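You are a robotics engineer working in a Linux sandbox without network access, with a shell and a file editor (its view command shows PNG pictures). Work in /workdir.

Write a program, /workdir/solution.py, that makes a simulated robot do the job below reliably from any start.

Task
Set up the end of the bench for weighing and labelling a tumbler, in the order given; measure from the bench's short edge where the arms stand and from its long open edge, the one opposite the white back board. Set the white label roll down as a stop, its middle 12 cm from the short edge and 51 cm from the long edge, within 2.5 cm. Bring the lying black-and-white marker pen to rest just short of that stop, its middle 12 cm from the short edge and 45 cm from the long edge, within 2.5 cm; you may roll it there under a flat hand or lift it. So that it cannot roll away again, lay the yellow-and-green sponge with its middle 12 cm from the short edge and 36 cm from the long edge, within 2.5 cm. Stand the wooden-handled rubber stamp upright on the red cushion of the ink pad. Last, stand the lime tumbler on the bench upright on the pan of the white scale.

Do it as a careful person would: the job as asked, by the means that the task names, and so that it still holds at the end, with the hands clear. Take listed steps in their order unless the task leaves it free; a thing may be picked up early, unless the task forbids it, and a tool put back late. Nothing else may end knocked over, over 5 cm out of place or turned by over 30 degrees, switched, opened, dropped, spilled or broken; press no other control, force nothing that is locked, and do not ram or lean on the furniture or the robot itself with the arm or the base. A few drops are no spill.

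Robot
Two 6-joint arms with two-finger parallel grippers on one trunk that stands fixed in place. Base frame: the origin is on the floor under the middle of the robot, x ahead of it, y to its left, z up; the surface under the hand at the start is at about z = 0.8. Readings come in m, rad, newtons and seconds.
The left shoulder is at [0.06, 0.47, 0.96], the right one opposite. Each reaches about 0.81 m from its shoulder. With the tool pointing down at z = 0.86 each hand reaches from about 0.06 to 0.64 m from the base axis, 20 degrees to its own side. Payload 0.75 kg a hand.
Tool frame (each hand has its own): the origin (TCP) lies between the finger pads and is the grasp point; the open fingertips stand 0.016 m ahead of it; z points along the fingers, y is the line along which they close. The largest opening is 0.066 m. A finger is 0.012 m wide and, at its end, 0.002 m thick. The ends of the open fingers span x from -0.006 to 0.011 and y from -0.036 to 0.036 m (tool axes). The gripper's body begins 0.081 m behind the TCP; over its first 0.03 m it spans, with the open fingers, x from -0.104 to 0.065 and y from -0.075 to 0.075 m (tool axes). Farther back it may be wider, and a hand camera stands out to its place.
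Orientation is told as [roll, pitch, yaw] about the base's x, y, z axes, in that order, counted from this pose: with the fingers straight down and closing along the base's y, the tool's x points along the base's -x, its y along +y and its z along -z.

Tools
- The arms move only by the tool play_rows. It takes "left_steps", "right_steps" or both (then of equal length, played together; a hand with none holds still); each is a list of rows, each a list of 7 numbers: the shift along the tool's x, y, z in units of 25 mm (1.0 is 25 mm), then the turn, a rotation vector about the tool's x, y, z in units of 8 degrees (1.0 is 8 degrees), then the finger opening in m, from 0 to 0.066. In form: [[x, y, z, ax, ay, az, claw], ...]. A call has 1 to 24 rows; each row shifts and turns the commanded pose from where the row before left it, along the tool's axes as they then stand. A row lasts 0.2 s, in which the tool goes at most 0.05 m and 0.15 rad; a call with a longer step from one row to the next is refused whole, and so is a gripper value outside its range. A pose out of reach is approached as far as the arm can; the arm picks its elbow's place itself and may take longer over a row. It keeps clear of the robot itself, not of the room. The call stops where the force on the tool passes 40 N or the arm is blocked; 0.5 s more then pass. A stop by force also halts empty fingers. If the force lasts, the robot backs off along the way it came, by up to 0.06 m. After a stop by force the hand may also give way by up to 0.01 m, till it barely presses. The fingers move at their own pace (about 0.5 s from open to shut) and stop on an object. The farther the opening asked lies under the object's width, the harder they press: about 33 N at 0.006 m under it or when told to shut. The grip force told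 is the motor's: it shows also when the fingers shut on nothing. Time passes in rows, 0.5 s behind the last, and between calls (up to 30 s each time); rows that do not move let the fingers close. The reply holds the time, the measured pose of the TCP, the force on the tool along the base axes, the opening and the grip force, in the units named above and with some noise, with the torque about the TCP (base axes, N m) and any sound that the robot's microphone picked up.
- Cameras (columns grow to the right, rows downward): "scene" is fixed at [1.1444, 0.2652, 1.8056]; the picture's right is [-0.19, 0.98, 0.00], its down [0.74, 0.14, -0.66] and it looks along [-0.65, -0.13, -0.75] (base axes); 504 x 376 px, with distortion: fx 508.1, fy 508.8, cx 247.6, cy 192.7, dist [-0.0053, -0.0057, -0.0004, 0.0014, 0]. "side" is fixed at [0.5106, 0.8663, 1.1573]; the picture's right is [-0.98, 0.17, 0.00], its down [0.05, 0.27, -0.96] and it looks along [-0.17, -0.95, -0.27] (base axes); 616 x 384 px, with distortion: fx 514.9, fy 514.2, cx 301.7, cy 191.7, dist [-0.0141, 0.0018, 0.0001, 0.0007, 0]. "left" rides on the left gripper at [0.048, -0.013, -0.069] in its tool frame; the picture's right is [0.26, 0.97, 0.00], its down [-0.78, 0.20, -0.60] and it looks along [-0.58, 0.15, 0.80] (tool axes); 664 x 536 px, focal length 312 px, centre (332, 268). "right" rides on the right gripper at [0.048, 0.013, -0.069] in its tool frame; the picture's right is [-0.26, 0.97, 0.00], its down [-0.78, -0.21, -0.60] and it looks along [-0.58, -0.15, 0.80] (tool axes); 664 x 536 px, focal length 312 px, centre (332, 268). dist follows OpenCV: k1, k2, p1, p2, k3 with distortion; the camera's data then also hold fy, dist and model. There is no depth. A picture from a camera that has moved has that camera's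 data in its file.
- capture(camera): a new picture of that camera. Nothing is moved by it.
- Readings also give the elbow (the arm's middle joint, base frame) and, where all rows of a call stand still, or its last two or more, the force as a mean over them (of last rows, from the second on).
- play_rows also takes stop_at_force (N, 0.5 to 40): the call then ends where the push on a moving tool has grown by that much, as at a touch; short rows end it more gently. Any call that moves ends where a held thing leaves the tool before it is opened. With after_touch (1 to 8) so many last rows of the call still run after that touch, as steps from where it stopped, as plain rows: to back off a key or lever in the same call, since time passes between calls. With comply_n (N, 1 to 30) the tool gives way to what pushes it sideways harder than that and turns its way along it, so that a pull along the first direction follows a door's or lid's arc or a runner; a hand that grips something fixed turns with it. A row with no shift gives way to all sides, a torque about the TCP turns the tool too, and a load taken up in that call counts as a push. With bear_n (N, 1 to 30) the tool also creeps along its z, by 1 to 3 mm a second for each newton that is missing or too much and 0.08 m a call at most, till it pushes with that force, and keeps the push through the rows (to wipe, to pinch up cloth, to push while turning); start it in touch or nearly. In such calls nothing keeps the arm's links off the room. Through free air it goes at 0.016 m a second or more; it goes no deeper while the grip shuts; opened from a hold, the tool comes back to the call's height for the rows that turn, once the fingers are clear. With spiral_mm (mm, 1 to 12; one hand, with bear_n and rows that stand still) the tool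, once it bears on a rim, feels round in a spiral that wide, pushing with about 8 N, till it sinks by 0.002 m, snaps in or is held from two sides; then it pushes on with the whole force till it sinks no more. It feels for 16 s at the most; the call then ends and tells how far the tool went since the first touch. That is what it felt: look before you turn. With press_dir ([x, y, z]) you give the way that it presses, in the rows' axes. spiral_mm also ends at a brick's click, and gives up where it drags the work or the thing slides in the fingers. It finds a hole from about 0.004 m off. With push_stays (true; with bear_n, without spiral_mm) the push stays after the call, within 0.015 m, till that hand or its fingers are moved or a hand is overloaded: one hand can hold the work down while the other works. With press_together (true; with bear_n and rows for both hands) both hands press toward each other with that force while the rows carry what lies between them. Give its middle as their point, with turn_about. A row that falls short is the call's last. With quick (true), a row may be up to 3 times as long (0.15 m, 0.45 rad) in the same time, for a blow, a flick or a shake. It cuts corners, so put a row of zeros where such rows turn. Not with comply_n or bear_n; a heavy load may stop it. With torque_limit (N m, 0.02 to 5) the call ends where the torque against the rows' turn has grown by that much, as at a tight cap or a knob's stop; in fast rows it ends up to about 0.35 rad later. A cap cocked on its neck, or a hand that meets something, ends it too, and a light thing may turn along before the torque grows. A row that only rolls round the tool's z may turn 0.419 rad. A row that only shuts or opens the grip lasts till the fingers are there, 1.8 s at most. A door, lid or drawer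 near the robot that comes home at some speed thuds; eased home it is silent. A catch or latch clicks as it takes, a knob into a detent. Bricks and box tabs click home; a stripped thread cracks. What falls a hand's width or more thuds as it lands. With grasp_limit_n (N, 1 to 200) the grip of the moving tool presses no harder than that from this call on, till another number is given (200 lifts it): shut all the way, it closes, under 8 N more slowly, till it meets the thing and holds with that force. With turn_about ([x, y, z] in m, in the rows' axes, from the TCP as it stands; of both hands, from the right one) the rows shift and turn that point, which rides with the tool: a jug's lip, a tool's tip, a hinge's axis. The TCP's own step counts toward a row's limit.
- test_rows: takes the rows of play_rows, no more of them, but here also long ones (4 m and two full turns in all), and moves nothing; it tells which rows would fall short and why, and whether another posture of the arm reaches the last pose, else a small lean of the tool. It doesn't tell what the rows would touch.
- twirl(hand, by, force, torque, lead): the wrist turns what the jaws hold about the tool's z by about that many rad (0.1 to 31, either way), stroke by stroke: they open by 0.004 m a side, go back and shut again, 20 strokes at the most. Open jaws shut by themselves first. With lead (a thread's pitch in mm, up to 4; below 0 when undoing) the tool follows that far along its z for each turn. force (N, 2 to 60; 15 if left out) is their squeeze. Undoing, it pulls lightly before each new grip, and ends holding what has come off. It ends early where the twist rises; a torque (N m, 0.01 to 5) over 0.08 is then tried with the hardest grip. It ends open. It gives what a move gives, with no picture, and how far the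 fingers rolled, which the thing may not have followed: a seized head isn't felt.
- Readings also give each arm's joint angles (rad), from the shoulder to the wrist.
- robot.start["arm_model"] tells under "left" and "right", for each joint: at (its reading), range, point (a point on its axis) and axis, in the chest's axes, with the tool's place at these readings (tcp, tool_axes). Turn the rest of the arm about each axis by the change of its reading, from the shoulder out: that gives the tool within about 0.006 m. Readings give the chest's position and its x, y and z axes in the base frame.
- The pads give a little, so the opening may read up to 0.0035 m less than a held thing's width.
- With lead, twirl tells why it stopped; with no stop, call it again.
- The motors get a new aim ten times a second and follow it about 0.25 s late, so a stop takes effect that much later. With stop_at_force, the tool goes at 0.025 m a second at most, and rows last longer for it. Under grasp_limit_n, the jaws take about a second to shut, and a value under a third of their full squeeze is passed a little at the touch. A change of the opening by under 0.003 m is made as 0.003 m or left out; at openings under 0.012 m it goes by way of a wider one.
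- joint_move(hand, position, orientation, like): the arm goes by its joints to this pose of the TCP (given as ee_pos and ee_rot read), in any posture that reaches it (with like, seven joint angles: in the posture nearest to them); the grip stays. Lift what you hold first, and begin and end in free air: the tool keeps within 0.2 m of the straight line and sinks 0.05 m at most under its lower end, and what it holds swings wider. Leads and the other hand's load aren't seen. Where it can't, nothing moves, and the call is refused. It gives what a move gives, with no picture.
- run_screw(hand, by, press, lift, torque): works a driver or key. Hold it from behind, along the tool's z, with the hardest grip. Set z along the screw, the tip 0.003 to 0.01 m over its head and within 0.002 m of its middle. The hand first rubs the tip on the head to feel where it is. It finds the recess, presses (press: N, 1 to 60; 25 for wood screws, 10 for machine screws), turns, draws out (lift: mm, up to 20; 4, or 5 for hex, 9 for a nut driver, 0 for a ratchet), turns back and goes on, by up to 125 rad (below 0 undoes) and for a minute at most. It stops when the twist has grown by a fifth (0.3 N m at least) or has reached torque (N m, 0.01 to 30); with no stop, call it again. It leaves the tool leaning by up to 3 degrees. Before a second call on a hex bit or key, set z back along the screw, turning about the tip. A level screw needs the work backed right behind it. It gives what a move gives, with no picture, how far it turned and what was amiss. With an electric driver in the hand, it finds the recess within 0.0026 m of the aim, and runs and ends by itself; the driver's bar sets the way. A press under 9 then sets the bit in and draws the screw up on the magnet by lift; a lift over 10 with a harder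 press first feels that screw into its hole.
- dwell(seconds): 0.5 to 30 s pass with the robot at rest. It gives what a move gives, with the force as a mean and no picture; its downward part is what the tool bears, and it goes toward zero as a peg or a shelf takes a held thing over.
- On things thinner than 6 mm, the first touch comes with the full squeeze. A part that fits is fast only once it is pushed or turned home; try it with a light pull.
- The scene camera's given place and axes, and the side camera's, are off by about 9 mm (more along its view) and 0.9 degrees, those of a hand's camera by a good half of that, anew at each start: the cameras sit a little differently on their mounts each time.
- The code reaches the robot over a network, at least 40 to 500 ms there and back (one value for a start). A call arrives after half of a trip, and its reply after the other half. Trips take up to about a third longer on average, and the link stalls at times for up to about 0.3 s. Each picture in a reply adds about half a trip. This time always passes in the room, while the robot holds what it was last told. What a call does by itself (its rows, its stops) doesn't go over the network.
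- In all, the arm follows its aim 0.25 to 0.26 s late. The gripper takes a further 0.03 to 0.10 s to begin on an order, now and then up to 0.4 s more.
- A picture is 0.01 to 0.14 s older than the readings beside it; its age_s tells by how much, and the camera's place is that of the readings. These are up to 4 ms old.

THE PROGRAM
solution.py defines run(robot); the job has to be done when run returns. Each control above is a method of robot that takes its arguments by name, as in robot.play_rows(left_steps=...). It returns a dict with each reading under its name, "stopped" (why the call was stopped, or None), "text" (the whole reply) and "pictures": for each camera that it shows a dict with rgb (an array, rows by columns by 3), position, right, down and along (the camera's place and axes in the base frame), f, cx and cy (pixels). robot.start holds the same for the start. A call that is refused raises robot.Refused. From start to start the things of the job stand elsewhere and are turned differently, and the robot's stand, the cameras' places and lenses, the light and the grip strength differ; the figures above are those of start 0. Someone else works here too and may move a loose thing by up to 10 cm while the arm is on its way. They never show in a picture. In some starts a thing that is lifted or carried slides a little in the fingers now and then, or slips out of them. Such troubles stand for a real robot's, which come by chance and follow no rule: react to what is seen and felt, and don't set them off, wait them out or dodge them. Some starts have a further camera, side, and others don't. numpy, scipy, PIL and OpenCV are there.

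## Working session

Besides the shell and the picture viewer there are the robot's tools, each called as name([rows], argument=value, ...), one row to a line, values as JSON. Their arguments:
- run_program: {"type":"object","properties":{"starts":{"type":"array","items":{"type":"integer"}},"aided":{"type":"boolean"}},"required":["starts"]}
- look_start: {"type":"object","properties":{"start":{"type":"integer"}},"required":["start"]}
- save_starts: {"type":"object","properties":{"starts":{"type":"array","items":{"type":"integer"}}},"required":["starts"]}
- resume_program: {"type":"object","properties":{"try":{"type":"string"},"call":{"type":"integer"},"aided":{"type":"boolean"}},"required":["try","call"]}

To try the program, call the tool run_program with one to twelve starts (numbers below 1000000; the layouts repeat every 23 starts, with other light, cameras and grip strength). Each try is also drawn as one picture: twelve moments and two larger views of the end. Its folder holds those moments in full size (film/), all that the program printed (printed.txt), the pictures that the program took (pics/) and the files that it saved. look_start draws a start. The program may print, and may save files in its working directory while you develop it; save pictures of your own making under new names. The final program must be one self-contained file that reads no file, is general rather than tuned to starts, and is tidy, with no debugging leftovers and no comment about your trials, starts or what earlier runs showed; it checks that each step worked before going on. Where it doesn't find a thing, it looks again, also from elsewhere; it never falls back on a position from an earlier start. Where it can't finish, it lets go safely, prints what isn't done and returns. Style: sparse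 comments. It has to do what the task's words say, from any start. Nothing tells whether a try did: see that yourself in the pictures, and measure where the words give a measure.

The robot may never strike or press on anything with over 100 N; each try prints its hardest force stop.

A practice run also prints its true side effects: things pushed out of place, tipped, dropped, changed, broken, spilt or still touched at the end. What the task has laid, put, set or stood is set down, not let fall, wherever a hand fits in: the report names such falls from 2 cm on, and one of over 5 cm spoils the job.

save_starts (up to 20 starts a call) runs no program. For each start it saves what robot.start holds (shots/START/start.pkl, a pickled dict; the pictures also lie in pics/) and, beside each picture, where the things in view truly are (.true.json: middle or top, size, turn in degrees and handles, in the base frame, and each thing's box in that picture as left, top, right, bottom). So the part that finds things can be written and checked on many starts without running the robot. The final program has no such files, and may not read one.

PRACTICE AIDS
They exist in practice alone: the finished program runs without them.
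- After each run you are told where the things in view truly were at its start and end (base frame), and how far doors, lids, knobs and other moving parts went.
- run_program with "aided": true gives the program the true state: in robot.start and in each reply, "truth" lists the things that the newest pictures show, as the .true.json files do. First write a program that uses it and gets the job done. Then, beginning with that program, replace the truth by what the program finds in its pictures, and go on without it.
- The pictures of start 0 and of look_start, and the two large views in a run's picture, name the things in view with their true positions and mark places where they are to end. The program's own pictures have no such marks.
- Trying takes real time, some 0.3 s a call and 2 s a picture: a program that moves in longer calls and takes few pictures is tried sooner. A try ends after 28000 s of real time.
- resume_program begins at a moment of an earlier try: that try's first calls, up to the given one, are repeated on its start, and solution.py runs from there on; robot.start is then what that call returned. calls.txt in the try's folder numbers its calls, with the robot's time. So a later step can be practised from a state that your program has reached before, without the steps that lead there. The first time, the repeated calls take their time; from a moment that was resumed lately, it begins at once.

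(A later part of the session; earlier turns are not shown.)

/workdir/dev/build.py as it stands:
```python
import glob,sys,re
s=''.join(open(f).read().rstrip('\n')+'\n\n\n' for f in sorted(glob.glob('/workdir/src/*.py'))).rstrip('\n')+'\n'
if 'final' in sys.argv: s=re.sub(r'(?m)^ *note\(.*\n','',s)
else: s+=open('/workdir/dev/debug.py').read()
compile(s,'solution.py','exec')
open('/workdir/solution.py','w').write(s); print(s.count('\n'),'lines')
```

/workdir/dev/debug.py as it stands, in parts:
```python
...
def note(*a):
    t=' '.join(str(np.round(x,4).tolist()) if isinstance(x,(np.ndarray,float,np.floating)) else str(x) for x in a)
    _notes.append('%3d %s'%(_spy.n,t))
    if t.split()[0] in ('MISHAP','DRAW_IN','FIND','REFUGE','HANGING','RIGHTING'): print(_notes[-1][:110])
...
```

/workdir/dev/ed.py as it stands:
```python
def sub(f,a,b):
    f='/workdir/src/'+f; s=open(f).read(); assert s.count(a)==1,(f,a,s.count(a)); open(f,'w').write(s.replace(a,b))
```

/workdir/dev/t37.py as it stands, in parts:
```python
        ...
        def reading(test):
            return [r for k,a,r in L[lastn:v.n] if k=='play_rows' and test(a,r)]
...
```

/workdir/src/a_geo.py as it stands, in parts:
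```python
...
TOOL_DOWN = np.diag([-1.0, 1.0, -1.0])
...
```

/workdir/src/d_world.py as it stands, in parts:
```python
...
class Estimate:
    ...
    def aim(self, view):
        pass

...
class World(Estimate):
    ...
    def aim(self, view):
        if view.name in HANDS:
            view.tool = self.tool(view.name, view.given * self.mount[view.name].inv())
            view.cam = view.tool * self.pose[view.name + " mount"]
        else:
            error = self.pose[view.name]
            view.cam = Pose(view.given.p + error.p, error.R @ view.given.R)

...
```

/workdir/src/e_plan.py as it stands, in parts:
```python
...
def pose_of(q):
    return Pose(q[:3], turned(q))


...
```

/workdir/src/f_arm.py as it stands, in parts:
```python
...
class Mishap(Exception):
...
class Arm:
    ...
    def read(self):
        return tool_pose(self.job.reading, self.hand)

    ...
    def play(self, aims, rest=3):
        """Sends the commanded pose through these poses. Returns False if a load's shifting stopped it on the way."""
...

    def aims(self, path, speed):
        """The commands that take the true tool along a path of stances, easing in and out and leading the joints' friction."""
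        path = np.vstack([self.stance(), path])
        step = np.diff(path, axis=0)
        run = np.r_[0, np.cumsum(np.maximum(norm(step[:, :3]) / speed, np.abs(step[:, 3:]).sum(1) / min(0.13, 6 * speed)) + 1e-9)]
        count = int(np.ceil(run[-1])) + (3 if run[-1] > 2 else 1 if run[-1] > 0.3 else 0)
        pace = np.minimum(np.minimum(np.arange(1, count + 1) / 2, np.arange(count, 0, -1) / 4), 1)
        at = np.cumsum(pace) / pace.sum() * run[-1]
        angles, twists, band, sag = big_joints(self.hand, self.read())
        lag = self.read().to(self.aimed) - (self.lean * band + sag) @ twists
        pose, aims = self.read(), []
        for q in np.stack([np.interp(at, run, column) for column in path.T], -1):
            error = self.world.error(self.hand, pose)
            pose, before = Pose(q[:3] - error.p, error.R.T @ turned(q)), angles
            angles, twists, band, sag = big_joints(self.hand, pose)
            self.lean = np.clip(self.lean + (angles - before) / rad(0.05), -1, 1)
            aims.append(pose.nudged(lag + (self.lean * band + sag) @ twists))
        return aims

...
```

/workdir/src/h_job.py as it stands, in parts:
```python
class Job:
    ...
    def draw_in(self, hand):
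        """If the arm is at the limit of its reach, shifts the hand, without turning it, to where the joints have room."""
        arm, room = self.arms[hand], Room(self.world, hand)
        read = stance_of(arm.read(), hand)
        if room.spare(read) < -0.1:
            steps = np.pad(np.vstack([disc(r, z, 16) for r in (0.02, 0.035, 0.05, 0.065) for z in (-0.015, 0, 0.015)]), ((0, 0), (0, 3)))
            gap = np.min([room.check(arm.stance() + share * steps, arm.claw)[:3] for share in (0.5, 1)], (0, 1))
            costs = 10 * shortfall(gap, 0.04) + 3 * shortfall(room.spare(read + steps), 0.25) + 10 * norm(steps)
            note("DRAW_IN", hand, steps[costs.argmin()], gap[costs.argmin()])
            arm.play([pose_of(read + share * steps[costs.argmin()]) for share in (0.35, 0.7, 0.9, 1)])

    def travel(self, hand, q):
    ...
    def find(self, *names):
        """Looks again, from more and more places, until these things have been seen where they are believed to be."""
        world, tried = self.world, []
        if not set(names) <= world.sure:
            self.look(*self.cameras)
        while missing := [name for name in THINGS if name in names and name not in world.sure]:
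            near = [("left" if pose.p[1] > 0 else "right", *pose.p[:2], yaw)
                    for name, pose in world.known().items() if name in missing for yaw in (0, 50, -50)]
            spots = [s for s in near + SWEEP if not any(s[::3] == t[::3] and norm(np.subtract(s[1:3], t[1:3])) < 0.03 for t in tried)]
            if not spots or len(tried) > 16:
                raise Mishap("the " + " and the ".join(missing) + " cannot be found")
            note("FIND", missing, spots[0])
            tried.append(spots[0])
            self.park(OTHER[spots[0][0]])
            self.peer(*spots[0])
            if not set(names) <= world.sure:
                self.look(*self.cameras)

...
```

run_program(starts=[117,115,33,74,118,119,120,121,122,123], aided=true)

```text
start 117: the program ran to its end; ended at 288 s after 156 calls; force stops 0; side effects: none; picture: runs/034_start117/film.png
truly, at the start (base frame, m): label roll middle [0.305, -0.409, 0.822], turned 64.0 degrees; marker pen middle [0.301, -0.127, 0.809], turned 0.0 degrees; sponge middle [0.457, 0.06, 0.816]; rubber stamp middle [0.507, -0.362, 0.839], turned 84.0 degrees; ink pad top [0.597, -0.386, 0.814], turned -79.0 degrees; lime travel tumbler middle [0.52, -0.164, 0.897], turned -175.0 degrees; kitchen scale pan top [0.677, -0.148, 0.818], turned 180.0 degrees; tumbler lid middle [0.52, -0.164, 0.985], turned -175.0 degrees; kitchen scale tare button middle [0.622, -0.044, 0.819], slid to -0.0 (shut 0.0, open 0.002); ink pad middle [0.633, -0.379, 0.808], turned -79.0 degrees
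truly, at the end (base frame, m): label roll middle [0.352, -0.254, 0.822], turned 64.0 degrees; marker pen middle [0.353, -0.192, 0.809], turned 1.0 degrees; sponge middle [0.351, -0.108, 0.816]; rubber stamp middle [0.601, -0.388, 0.853], turned 101.0 degrees; ink pad top [0.597, -0.386, 0.814], turned -79.0 degrees; lime travel tumbler middle [0.678, -0.146, 0.915], turned -155.0 degrees; kitchen scale pan top [0.677, -0.148, 0.818], turned 180.0 degrees
truly, parts that move: kitchen scale tare button slides from 0 (shut) to 2 (open) mm: -0 at the start, -0 to -0 on the way, -0 at the end; top drawer unit drawer slides from 0 (shut) to 455 (open) mm: 0 at the start, 0 to 0 on the way, 0 at the end; right counter flask box lid turns from 0 (shut) to 170 (open) degrees: -0 at the start, -0 to -0 on the way, -0 at the end; middle counter flask box lid turns from 0 (shut) to 170 (open) degrees: -0 at the start, -0 to -0 on the way, -0 at the end
  4 DRAW_IN left [-0.0191, 0.0462, -0.015, 0.0, 0.0, 0.0] 0.1590999960899353
All five things are in place.
calls 156 pictures 59 cpu 39

start 115: the program ran to its end; ended at 360 s after 161 calls; force stops 0; side effects: none; picture: runs/034_start115/film.png
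truly, at the start (base frame, m): label roll middle [0.36, 0.04, 0.822], turned 33.0 degrees; marker pen middle [0.35, 0.25, 0.809], turned 0.0 degrees; sponge middle [0.441, 0.328, 0.816]; rubber stamp middle [0.452, 0.058, 0.839], turned -94.0 degrees; ink pad top [0.529, -0.04, 0.814], turned -87.0 degrees; lime travel tumbler middle [0.429, 0.138, 0.897], turned -86.0 degrees; kitchen scale pan top [0.605, 0.172, 0.818], turned 180.0 degrees; tumbler lid middle [0.429, 0.138, 0.985], turned -86.0 degrees; ink pad middle [0.565, -0.038, 0.808], turned -87.0 degrees; kitchen scale tare button middle [0.55, 0.276, 0.819], slid to -0.0 (shut 0.0, open 0.002); kitchen scale middle [0.605, 0.19, 0.809], turned 180.0 degrees; tumbler lid middle [0.78, -0.08, 0.985], turned 180.0 degrees
truly, at the end (base frame, m): label roll middle [0.356, -0.107, 0.822], turned -8.0 degrees; marker pen middle [0.348, -0.046, 0.809], turned -1.0 degrees; sponge middle [0.348, 0.033, 0.816]; rubber stamp middle [0.532, -0.039, 0.853], turned -87.0 degrees; ink pad top [0.529, -0.04, 0.814], turned -87.0 degrees; lime travel tumbler middle [0.605, 0.173, 0.915], turned -86.0 degrees; kitchen scale pan top [0.605, 0.172, 0.818], turned 180.0 degrees; tumbler lid middle [0.605, 0.173, 1.003], turned -86.0 degrees; kitchen scale tare button middle [0.55, 0.276, 0.819], slid to -0.0 (shut 0.0, open 0.002)
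truly, parts that move: kitchen scale tare button slides from 0 (shut) to 2 (open) mm: -0 at the start, -0 to -0 on the way, -0 at the end; top drawer unit drawer slides from 0 (shut) to 455 (open) mm: 0 at the start, 0 to 0 on the way, 0 at the end; right counter flask box lid turns from 0 (shut) to 170 (open) degrees: -0 at the start, -0 to -0 on the way, -0 at the end; middle counter flask box lid turns from 0 (shut) to 170 (open) degrees: -0 at the start, -0 to -0 on the way, -0 at the end
 14 FIND ['stamp'] ('left', np.float64(0.4563643049847124), np.float64(0.05674306488842201), 0)
All five things are in place.
calls 161 pictures 62 cpu 44

start 33: the program ran to its end; ended at 332 s after 156 calls; force stops 0; side effects: none; picture: runs/034_start33/film.png
truly, at the start (base frame, m): label roll middle [0.376, -0.411, 0.822], turned -46.0 degrees; bench top top [0.95, -0.24, 0.8], turned -90.0 degrees; marker pen middle [0.412, -0.061, 0.809], turned 0.0 degrees; sponge middle [0.574, 0.062, 0.816]; rubber stamp middle [0.462, -0.336, 0.839], turned 75.0 degrees; ink pad top [0.606, -0.328, 0.814], turned -151.0 degrees; lime travel tumbler middle [0.507, -0.173, 0.897], turned -92.0 degrees; kitchen scale pan top [0.652, -0.148, 0.818], turned 180.0 degrees; tumbler lid middle [0.507, -0.173, 0.985], turned -92.0 degrees; kitchen scale tare button middle [0.597, -0.044, 0.819], slid to -0.0 (shut 0.0, open 0.002); kitchen scale middle [0.652, -0.13, 0.809], turned 180.0 degrees; ink pad middle [0.624, -0.359, 0.808], turned -151.0 degrees
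truly, at the end (base frame, m): label roll middle [0.348, -0.256, 0.822], turned -45.0 degrees; bench top top [0.95, -0.24, 0.8], turned -90.0 degrees; marker pen middle [0.353, -0.194, 0.809], turned 1.0 degrees; sponge middle [0.35, -0.105, 0.816]; rubber stamp middle [0.609, -0.326, 0.853], turned 30.0 degrees; ink pad top [0.606, -0.328, 0.814], turned -151.0 degrees; lime travel tumbler middle [0.65, -0.146, 0.915], turned -109.0 degrees; kitchen scale pan top [0.652, -0.148, 0.818], turned 180.0 degrees
truly, parts that move: kitchen scale tare button slides from 0 (shut) to 2 (open) mm: -0 at the start, -0 to -0 on the way, -0 at the end; top drawer unit drawer slides from 0 (shut) to 455 (open) mm: 0 at the start, 0 to 0 on the way, 0 at the end; right counter flask box lid turns from 0 (shut) to 170 (open) degrees: -0 at the start, -0 to -0 on the way, -0 at the end
  4 DRAW_IN left [-0.0191, 0.0462, -0.015, 0.0, 0.0, 0.0] 0.17710000276565552
All five things are in place.
calls 156 pictures 59 cpu 39

start 74: the program ran to its end; ended at 323 s after 157 calls; force stops 0; side effects: none; picture: runs/034_start74/film.png
truly, at the start (base frame, m): label roll middle [0.445, -0.326, 0.822], turned 51.0 degrees; bench top top [0.95, -0.24, 0.8], turned -90.0 degrees; marker pen middle [0.406, -0.102, 0.809], turned 0.0 degrees; sponge middle [0.584, 0.115, 0.816]; rubber stamp middle [0.489, -0.213, 0.839], turned -132.0 degrees; ink pad top [0.616, -0.422, 0.814], turned -15.0 degrees; lime travel tumbler middle [0.539, -0.12, 0.897], turned -90.0 degrees; kitchen scale pan top [0.664, -0.148, 0.818], turned 180.0 degrees; tumbler lid middle [0.539, -0.12, 0.985], turned -90.0 degrees; ink pad middle [0.626, -0.387, 0.808], turned -15.0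 degrees; kitchen scale tare button middle [0.609, -0.044, 0.819], slid to -0.0 (shut 0.0, open 0.002); tumbler lid middle [0.839, -0.4, 0.985], turned 180.0 degrees
truly, at the end (base frame, m): label roll middle [0.349, -0.261, 0.822], turned 53.0 degrees; bench top top [0.95, -0.24, 0.8], turned -90.0 degrees; marker pen middle [0.353, -0.191, 0.809], turned 0.0 degrees; sponge middle [0.354, -0.106, 0.816]; rubber stamp middle [0.617, -0.424, 0.853], turned 165.0 degrees; ink pad top [0.617, -0.422, 0.814], turned -15.0 degrees; lime travel tumbler middle [0.665, -0.147, 0.915], turned -90.0 degrees; kitchen scale pan top [0.664, -0.148, 0.818], turned 180.0 degrees
truly, parts that move: kitchen scale tare button slides from 0 (shut) to 2 (open) mm: -0 at the start, -0 to -0 on the way, -0 at the end; top drawer unit drawer slides from 0 (shut) to 455 (open) mm: 0 at the start, 0 to 0 on the way, 0 at the end; right counter flask box lid turns from 0 (shut) to 170 (open) degrees: -0 at the start, -0 to -0 on the way, -0 at the end
  4 DRAW_IN left [-0.0191, 0.0462, -0.015, 0.0, 0.0, 0.0] 0.17599999904632568
All five things are in place.
calls 157 pictures 59 cpu 40

start 118: the program ran to its end; ended at 289 s after 151 calls; force stops 0; side effects: none; picture: runs/034_start118/film.png
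truly, at the start (base frame, m): label roll middle [0.395, -0.317, 0.822], turned 14.0 degrees; marker pen middle [0.431, 0.001, 0.809], turned 0.0 degrees; sponge middle [0.427, 0.164, 0.816]; rubber stamp middle [0.472, -0.252, 0.839], turned 116.0 degrees; ink pad top [0.655, -0.299, 0.814], turned -57.0 degrees; lime travel tumbler middle [0.491, -0.109, 0.897], turned 90.0 degrees; kitchen scale pan top [0.652, -0.048, 0.818], turned 180.0 degrees; tumbler lid middle [0.491, -0.109, 0.985], turned 90.0 degrees; kitchen scale tare button middle [0.597, 0.056, 0.819], slid to -0.0 (shut 0.0, open 0.002); ink pad middle [0.685, -0.279, 0.808], turned -57.0 degrees; kitchen scale middle [0.652, -0.03, 0.809], turned 180.0 degrees
truly, at the end (base frame, m): label roll middle [0.346, -0.158, 0.822], turned 15.0 degrees; marker pen middle [0.353, -0.088, 0.809], turned 0.0 degrees; sponge middle [0.349, -0.007, 0.816]; rubber stamp middle [0.658, -0.298, 0.853], turned 113.0 degrees; ink pad top [0.655, -0.299, 0.814], turned -57.0 degrees; lime travel tumbler middle [0.638, -0.061, 0.915], turned 110.0 degrees; kitchen scale pan top [0.652, -0.048, 0.818], turned 180.0 degrees
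truly, parts that move: kitchen scale tare button slides from 0 (shut) to 2 (open) mm: -0 at the start, -0 to -0 on the way, -0 at the end; top drawer unit drawer slides from 0 (shut) to 455 (open) mm: 0 at the start, 0 to 0 on the way, 0 at the end; right counter flask box lid turns from 0 (shut) to 170 (open) degrees: -0 at the start, -0 to -0 on the way, -0 at the end
All five things are in place.
calls 151 pictures 59 cpu 36

start 119: the program ran to its end; ended at 300 s after 157 calls; force stops 0; side effects: none; picture: runs/034_start119/film.png
truly, at the start (base frame, m): label roll middle [0.394, -0.419, 0.822], turned 180.0 degrees; marker pen middle [0.422, -0.076, 0.809], turned 0.0 degrees; sponge middle [0.448, 0.137, 0.816]; rubber stamp middle [0.507, -0.392, 0.839], turned 149.0 degrees; ink pad top [0.63, -0.359, 0.814], turned -138.0 degrees; lime travel tumbler middle [0.47, -0.145, 0.897], turned -70.0 degrees; kitchen scale pan top [0.658, -0.148, 0.818], turned 180.0 degrees; tumbler lid middle [0.47, -0.145, 0.985], turned -70.0 degrees; kitchen scale tare button middle [0.603, -0.044, 0.819], slid to -0.0 (shut 0.0, open 0.002); ink pad middle [0.655, -0.386, 0.808], turned -138.0 degrees; kitchen scale middle [0.658, -0.13, 0.809], turned 180.0 degrees; tumbler lid middle [0.833, -0.4, 0.985], turned 180.0 degrees
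truly, at the end (base frame, m): label roll middle [0.352, -0.26, 0.822], turned 176.0 degrees; marker pen middle [0.354, -0.203, 0.809], turned -6.0 degrees; sponge middle [0.348, -0.109, 0.816]; rubber stamp middle [0.635, -0.358, 0.853], turned -137.0 degrees; ink pad top [0.631, -0.359, 0.814], turned -138.0 degrees; lime travel tumbler middle [0.658, -0.148, 0.915], turned -62.0 degrees; kitchen scale pan top [0.658, -0.148, 0.818], turned 180.0 degrees
truly, parts that move: kitchen scale tare button slides from 0 (shut) to 2 (open) mm: -0 at the start, -0 to -0 on the way, -0 at the end; top drawer unit drawer slides from 0 (shut) to 455 (open) mm: 0 at the start, 0 to 0 on the way, 0 at the end; right counter flask box lid turns from 0 (shut) to 170 (open) degrees: -0 at the start, -0 to -0 on the way, -0 at the end
  4 DRAW_IN left [-0.0191, 0.0462, 0.0, 0.0, 0.0, 0.0] 0.14830000698566437
 18 MISHAP the roll is not where it was
 22 FIND ['roll'] ('right', np.float64(0.4427199927764932), np.float64(-0.37736873594056297), 0)
All five things are in place.
calls 157 pictures 66 cpu 43

start 120: the program ran to its end; ended at 324 s after 151 calls; force stops 0; side effects: none; picture: runs/034_start120/film.png
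truly, at the start (base frame, m): label roll middle [0.445, -0.326, 0.822], turned 51.0 degrees; bench top top [0.95, -0.24, 0.8], turned -90.0 degrees; marker pen middle [0.406, -0.102, 0.809], turned 0.0 degrees; sponge middle [0.584, 0.115, 0.816]; rubber stamp middle [0.489, -0.213, 0.839], turned -132.0 degrees; ink pad top [0.616, -0.422, 0.814], turned -15.0 degrees; lime travel tumbler middle [0.539, -0.12, 0.897], turned -90.0 degrees; kitchen scale pan top [0.664, -0.148, 0.818], turned 180.0 degrees; tumbler lid middle [0.539, -0.12, 0.985], turned -90.0 degrees; kitchen scale tare button middle [0.609, -0.044, 0.819], slid to -0.0 (shut 0.0, open 0.002)
truly, at the end (base frame, m): label roll middle [0.351, -0.264, 0.822], turned 52.0 degrees; bench top top [0.95, -0.24, 0.8], turned -90.0 degrees; marker pen middle [0.353, -0.199, 0.809], turned -1.0 degrees; sponge middle [0.351, -0.108, 0.816]; rubber stamp middle [0.619, -0.422, 0.853], turned 165.0 degrees; ink pad top [0.617, -0.422, 0.814], turned -15.0 degrees; lime travel tumbler middle [0.666, -0.148, 0.915], turned -90.0 degrees; kitchen scale pan top [0.664, -0.148, 0.818], turned 180.0 degrees
truly, parts that move: kitchen scale tare button slides from 0 (shut) to 2 (open) mm: -0 at the start, -0 to -0 on the way, -0 at the end; top drawer unit drawer slides from 0 (shut) to 455 (open) mm: 0 at the start, 0 to 0 on the way, 0 at the end; right counter flask box lid turns from 0 (shut) to 170 (open) degrees: -0 at the start, -0 to -0 on the way, -0 at the end
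All five things are in place.
calls 151 pictures 59 cpu 40

start 121: the program ran to its end; ended at 319 s after 144 calls; force stops 0; side effects: none; picture: runs/034_start121/film.png
truly, at the start (base frame, m): label roll middle [0.278, -0.173, 0.822], turned 0.0 degrees; marker pen middle [0.378, 0.05, 0.809], turned 0.0 degrees; sponge middle [0.346, 0.211, 0.816]; rubber stamp middle [0.478, -0.329, 0.839], turned -163.0 degrees; ink pad top [0.662, -0.231, 0.814], turned -170.0 degrees; lime travel tumbler middle [0.469, -0.095, 0.897], turned 115.0 degrees; kitchen scale pan top [0.634, -0.048, 0.818], turned -180.0 degrees; tumbler lid middle [0.469, -0.095, 0.985], turned 116.0 degrees; kitchen scale tare button middle [0.579, 0.056, 0.819], slid to -0.0 (shut 0.0, open 0.002); kitchen scale middle [0.634, -0.03, 0.809], turned -180.0 degrees
truly, at the end (base frame, m): label roll middle [0.351, -0.155, 0.822], turned 3.0 degrees; bench top top [0.95, -0.14, 0.8], turned -90.0 degrees; marker pen middle [0.354, -0.099, 0.809], turned -14.0 degrees; sponge middle [0.348, -0.007, 0.816]; rubber stamp middle [0.664, -0.23, 0.853], turned -10.0 degrees; ink pad top [0.662, -0.231, 0.814], turned -171.0 degrees; lime travel tumbler middle [0.636, -0.049, 0.915], turned 137.0 degrees; kitchen scale pan top [0.634, -0.048, 0.818], turned -180.0 degrees
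truly, parts that move: kitchen scale tare button slides from 0 (shut) to 2 (open) mm: -0 at the start, -0 to -0 on the way, -0 at the end; top drawer unit drawer slides from 0 (shut) to 455 (open) mm: 0 at the start, 0 to 0 on the way, 0 at the end; right counter flask box lid turns from 0 (shut) to 170 (open) degrees: -0 at the start, -0 to -0 on the way, -0 at the end
All five things are in place.
calls 144 pictures 58 cpu 39

start 122: the program ran to its end; ended at 327 s after 159 calls; force stops 0; side effects: none; picture: runs/034_start122/film.png
truly, at the start (base frame, m): label roll middle [0.263, -0.369, 0.822], turned 61.0 degrees; bench top top [0.95, -0.24, 0.8], turned -90.0 degrees; marker pen middle [0.375, -0.078, 0.809], turned 0.0 degrees; sponge middle [0.509, 0.056, 0.816]; rubber stamp middle [0.512, -0.325, 0.839], turned -23.0 degrees; ink pad top [0.714, -0.337, 0.814], turned 116.0 degrees; lime travel tumbler middle [0.502, -0.22, 0.897], turned 0.0 degrees; kitchen scale pan top [0.661, -0.148, 0.818], turned -180.0 degrees; tumbler lid middle [0.502, -0.22, 0.985], turned 0.0 degrees; kitchen scale tare button middle [0.606, -0.044, 0.819], slid to -0.0 (shut 0.0, open 0.002); kitchen scale middle [0.661, -0.13, 0.809], turned -180.0 degrees
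truly, at the end (base frame, m): label roll middle [0.351, -0.252, 0.822], turned 56.0 degrees; bench top top [0.95, -0.24, 0.8], turned -90.0 degrees; marker pen middle [0.352, -0.191, 0.809], turned 0.0 degrees; sponge middle [0.35, -0.11, 0.816]; rubber stamp middle [0.717, -0.336, 0.853], turned -63.0 degrees; ink pad top [0.714, -0.337, 0.814], turned 116.0 degrees; lime travel tumbler middle [0.663, -0.147, 0.915], turned 20.0 degrees; kitchen scale pan top [0.661, -0.148, 0.818], turned -180.0 degrees
truly, parts that move: kitchen scale tare button slides from 0 (shut) to 2 (open) mm: -0 at the start, -0 to -0 on the way, -0 at the end; top drawer unit drawer slides from 0 (shut) to 455 (open) mm: 0 at the start, 0 to 0 on the way, 0 at the end; right counter flask box lid turns from 0 (shut) to 170 (open) degrees: -0 at the start, -0 to -0 on the way, -0 at the end
All five things are in place.
calls 159 pictures 60 cpu 39

start 123: the program ran to its end; ended at 308 s after 155 calls; force stops 0; side effects: none; picture: runs/034_start123/film.png
truly, at the start (base frame, m): label roll middle [0.336, -0.253, 0.822], turned 108.0 degrees; marker pen middle [0.459, 0.025, 0.809], turned 0.0 degrees; sponge middle [0.456, 0.177, 0.816]; rubber stamp middle [0.476, -0.262, 0.839], turned 0.0 degrees; ink pad top [0.563, -0.31, 0.814], turned -88.0 degrees; lime travel tumbler middle [0.468, -0.08, 0.897], turned 26.0 degrees; kitchen scale pan top [0.63, -0.048, 0.818], turned 180.0 degrees; tumbler lid middle [0.468, -0.08, 0.985], turned 26.0 degrees; kitchen scale tare button middle [0.575, 0.056, 0.819], slid to -0.0 (shut 0.0, open 0.002); ink pad middle [0.599, -0.308, 0.808], turned -88.0 degrees; kitchen scale middle [0.63, -0.03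, 0.809], turned 180.0 degrees; tumbler lid middle [0.805, -0.3, 0.985], turned 180.0 degrees
truly, at the end (base frame, m): label roll middle [0.351, -0.153, 0.822], turned 128.0 degrees; bench top top [0.95, -0.14, 0.8], turned -90.0 degrees; marker pen middle [0.352, -0.098, 0.808], turned -14.0 degrees; sponge middle [0.351, -0.008, 0.816]; rubber stamp middle [0.562, -0.31, 0.853], turned -89.0 degrees; ink pad top [0.563, -0.31, 0.814], turned -88.0 degrees; lime travel tumbler middle [0.63, -0.047, 0.915], turned 46.0 degrees; kitchen scale pan top [0.63, -0.048, 0.818], turned 180.0 degrees
truly, parts that move: kitchen scale tare button slides from 0 (shut) to 2 (open) mm: -0 at the start, -0 to -0 on the way, -0 at the end; top drawer unit drawer slides from 0 (shut) to 455 (open) mm: 0 at the start, 0 to 0 on the way, 0 at the end; right counter flask box lid turns from 0 (shut) to 170 (open) degrees: -0 at the start, -0 to -0 on the way, -0 at the end
 40 MISHAP the pen is not where it was
All five things are in place.
calls 155 pictures 63 cpu 42
```

```bash
cd /workdir && python - <<'E'
exec(open('dev/ed.py').read())
sub('h_job.py','''            arm.play([pose_of(read + share * steps[costs.argmin()]) for share in (0.35, 0.7, 0.9, 1)])
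''','''            arm.by_joints(pose_of(read + steps[costs.argmin()]))
''')
sub('f_arm.py','''    def aims(self, path, speed):
''','''    def by_joints(self, aim):
        robot, turn = self.job.robot, Rotation.from_matrix(aim.R @ TOOL_DOWN).as_euler("xyz")
        try:
            self.job.reading = robot.joint_move(hand=self.hand, position=aim.p.tolist(), orientation=turn.tolist(),
                                                like=list(self.job.reading[self.hand + "_joint angles"]))
        except robot.Refused as refusal:
            raise Mishap(f"a move was refused: {refusal}") from None
        self.aimed = self.read() if self.job.reading["stopped"] else aim

    def aims(self, path, speed):
''')
E
python dev/build.py
```

```text
1830 lines
```

resume_program(try="031_start117", call=5, aided=true)

```text
start 117: the program ran to its end; ended at 300 s after 150 calls; force stops 1, the hardest at 40 N; side effects: none; picture: runs/035_start117/film.png
truly, at the start (base frame, m): label roll middle [0.305, -0.409, 0.822], turned 64.0 degrees; marker pen middle [0.301, -0.127, 0.809], turned 0.0 degrees; sponge middle [0.457, 0.06, 0.816]; rubber stamp middle [0.507, -0.362, 0.839], turned 84.0 degrees; ink pad top [0.597, -0.386, 0.814], turned -79.0 degrees; lime travel tumbler middle [0.52, -0.164, 0.897], turned -175.0 degrees; kitchen scale pan top [0.677, -0.148, 0.818], turned 180.0 degrees; tumbler lid middle [0.52, -0.164, 0.985], turned -175.0 degrees; kitchen scale tare button middle [0.622, -0.044, 0.819], slid to -0.0 (shut 0.0, open 0.002); ink pad middle [0.633, -0.379, 0.808], turned -79.0 degrees
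truly, at the end (base frame, m): label roll middle [0.355, -0.262, 0.822], turned 62.0 degrees; marker pen middle [0.355, -0.199, 0.809], turned 1.0 degrees; sponge middle [0.353, -0.108, 0.816]; rubber stamp middle [0.601, -0.387, 0.853], turned 101.0 degrees; ink pad top [0.597, -0.386, 0.814], turned -79.0 degrees; lime travel tumbler middle [0.677, -0.145, 0.915], turned -156.0 degrees; kitchen scale pan top [0.677, -0.148, 0.818], turned 180.0 degrees
truly, parts that move: kitchen scale tare button slides from 0 (shut) to 2 (open) mm: -0 at the start, -0 to -0 on the way, -0 at the end; top drawer unit drawer slides from 0 (shut) to 455 (open) mm: 0 at the start, 0 to 0 on the way, 0 at the end; right counter flask box lid turns from 0 (shut) to 170 (open) degrees: -0 at the start, -0 to -0 on the way, -0 at the end
  6 DRAW_IN left [-0.0191, 0.0462, -0.015, 0.0, 0.0, 0.0] 0.18449999392032623
All five things are in place.
calls 150 pictures 47 cpu 32
```

```bash
cd /workdir && python - <<'E'
exec(open('dev/ed.py').read())
sub('h_job.py','''            note("DRAW_IN", hand, steps[costs.argmin()], gap[costs.argmin()])
''','''            note("DRAW_IN", hand)
''')
sub('h_job.py','''note("FIND", missing, spots[0])''','''note("FIND", missing, spots[0][0])''')
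E
python dev/build.py
```

```text
1830 lines
```

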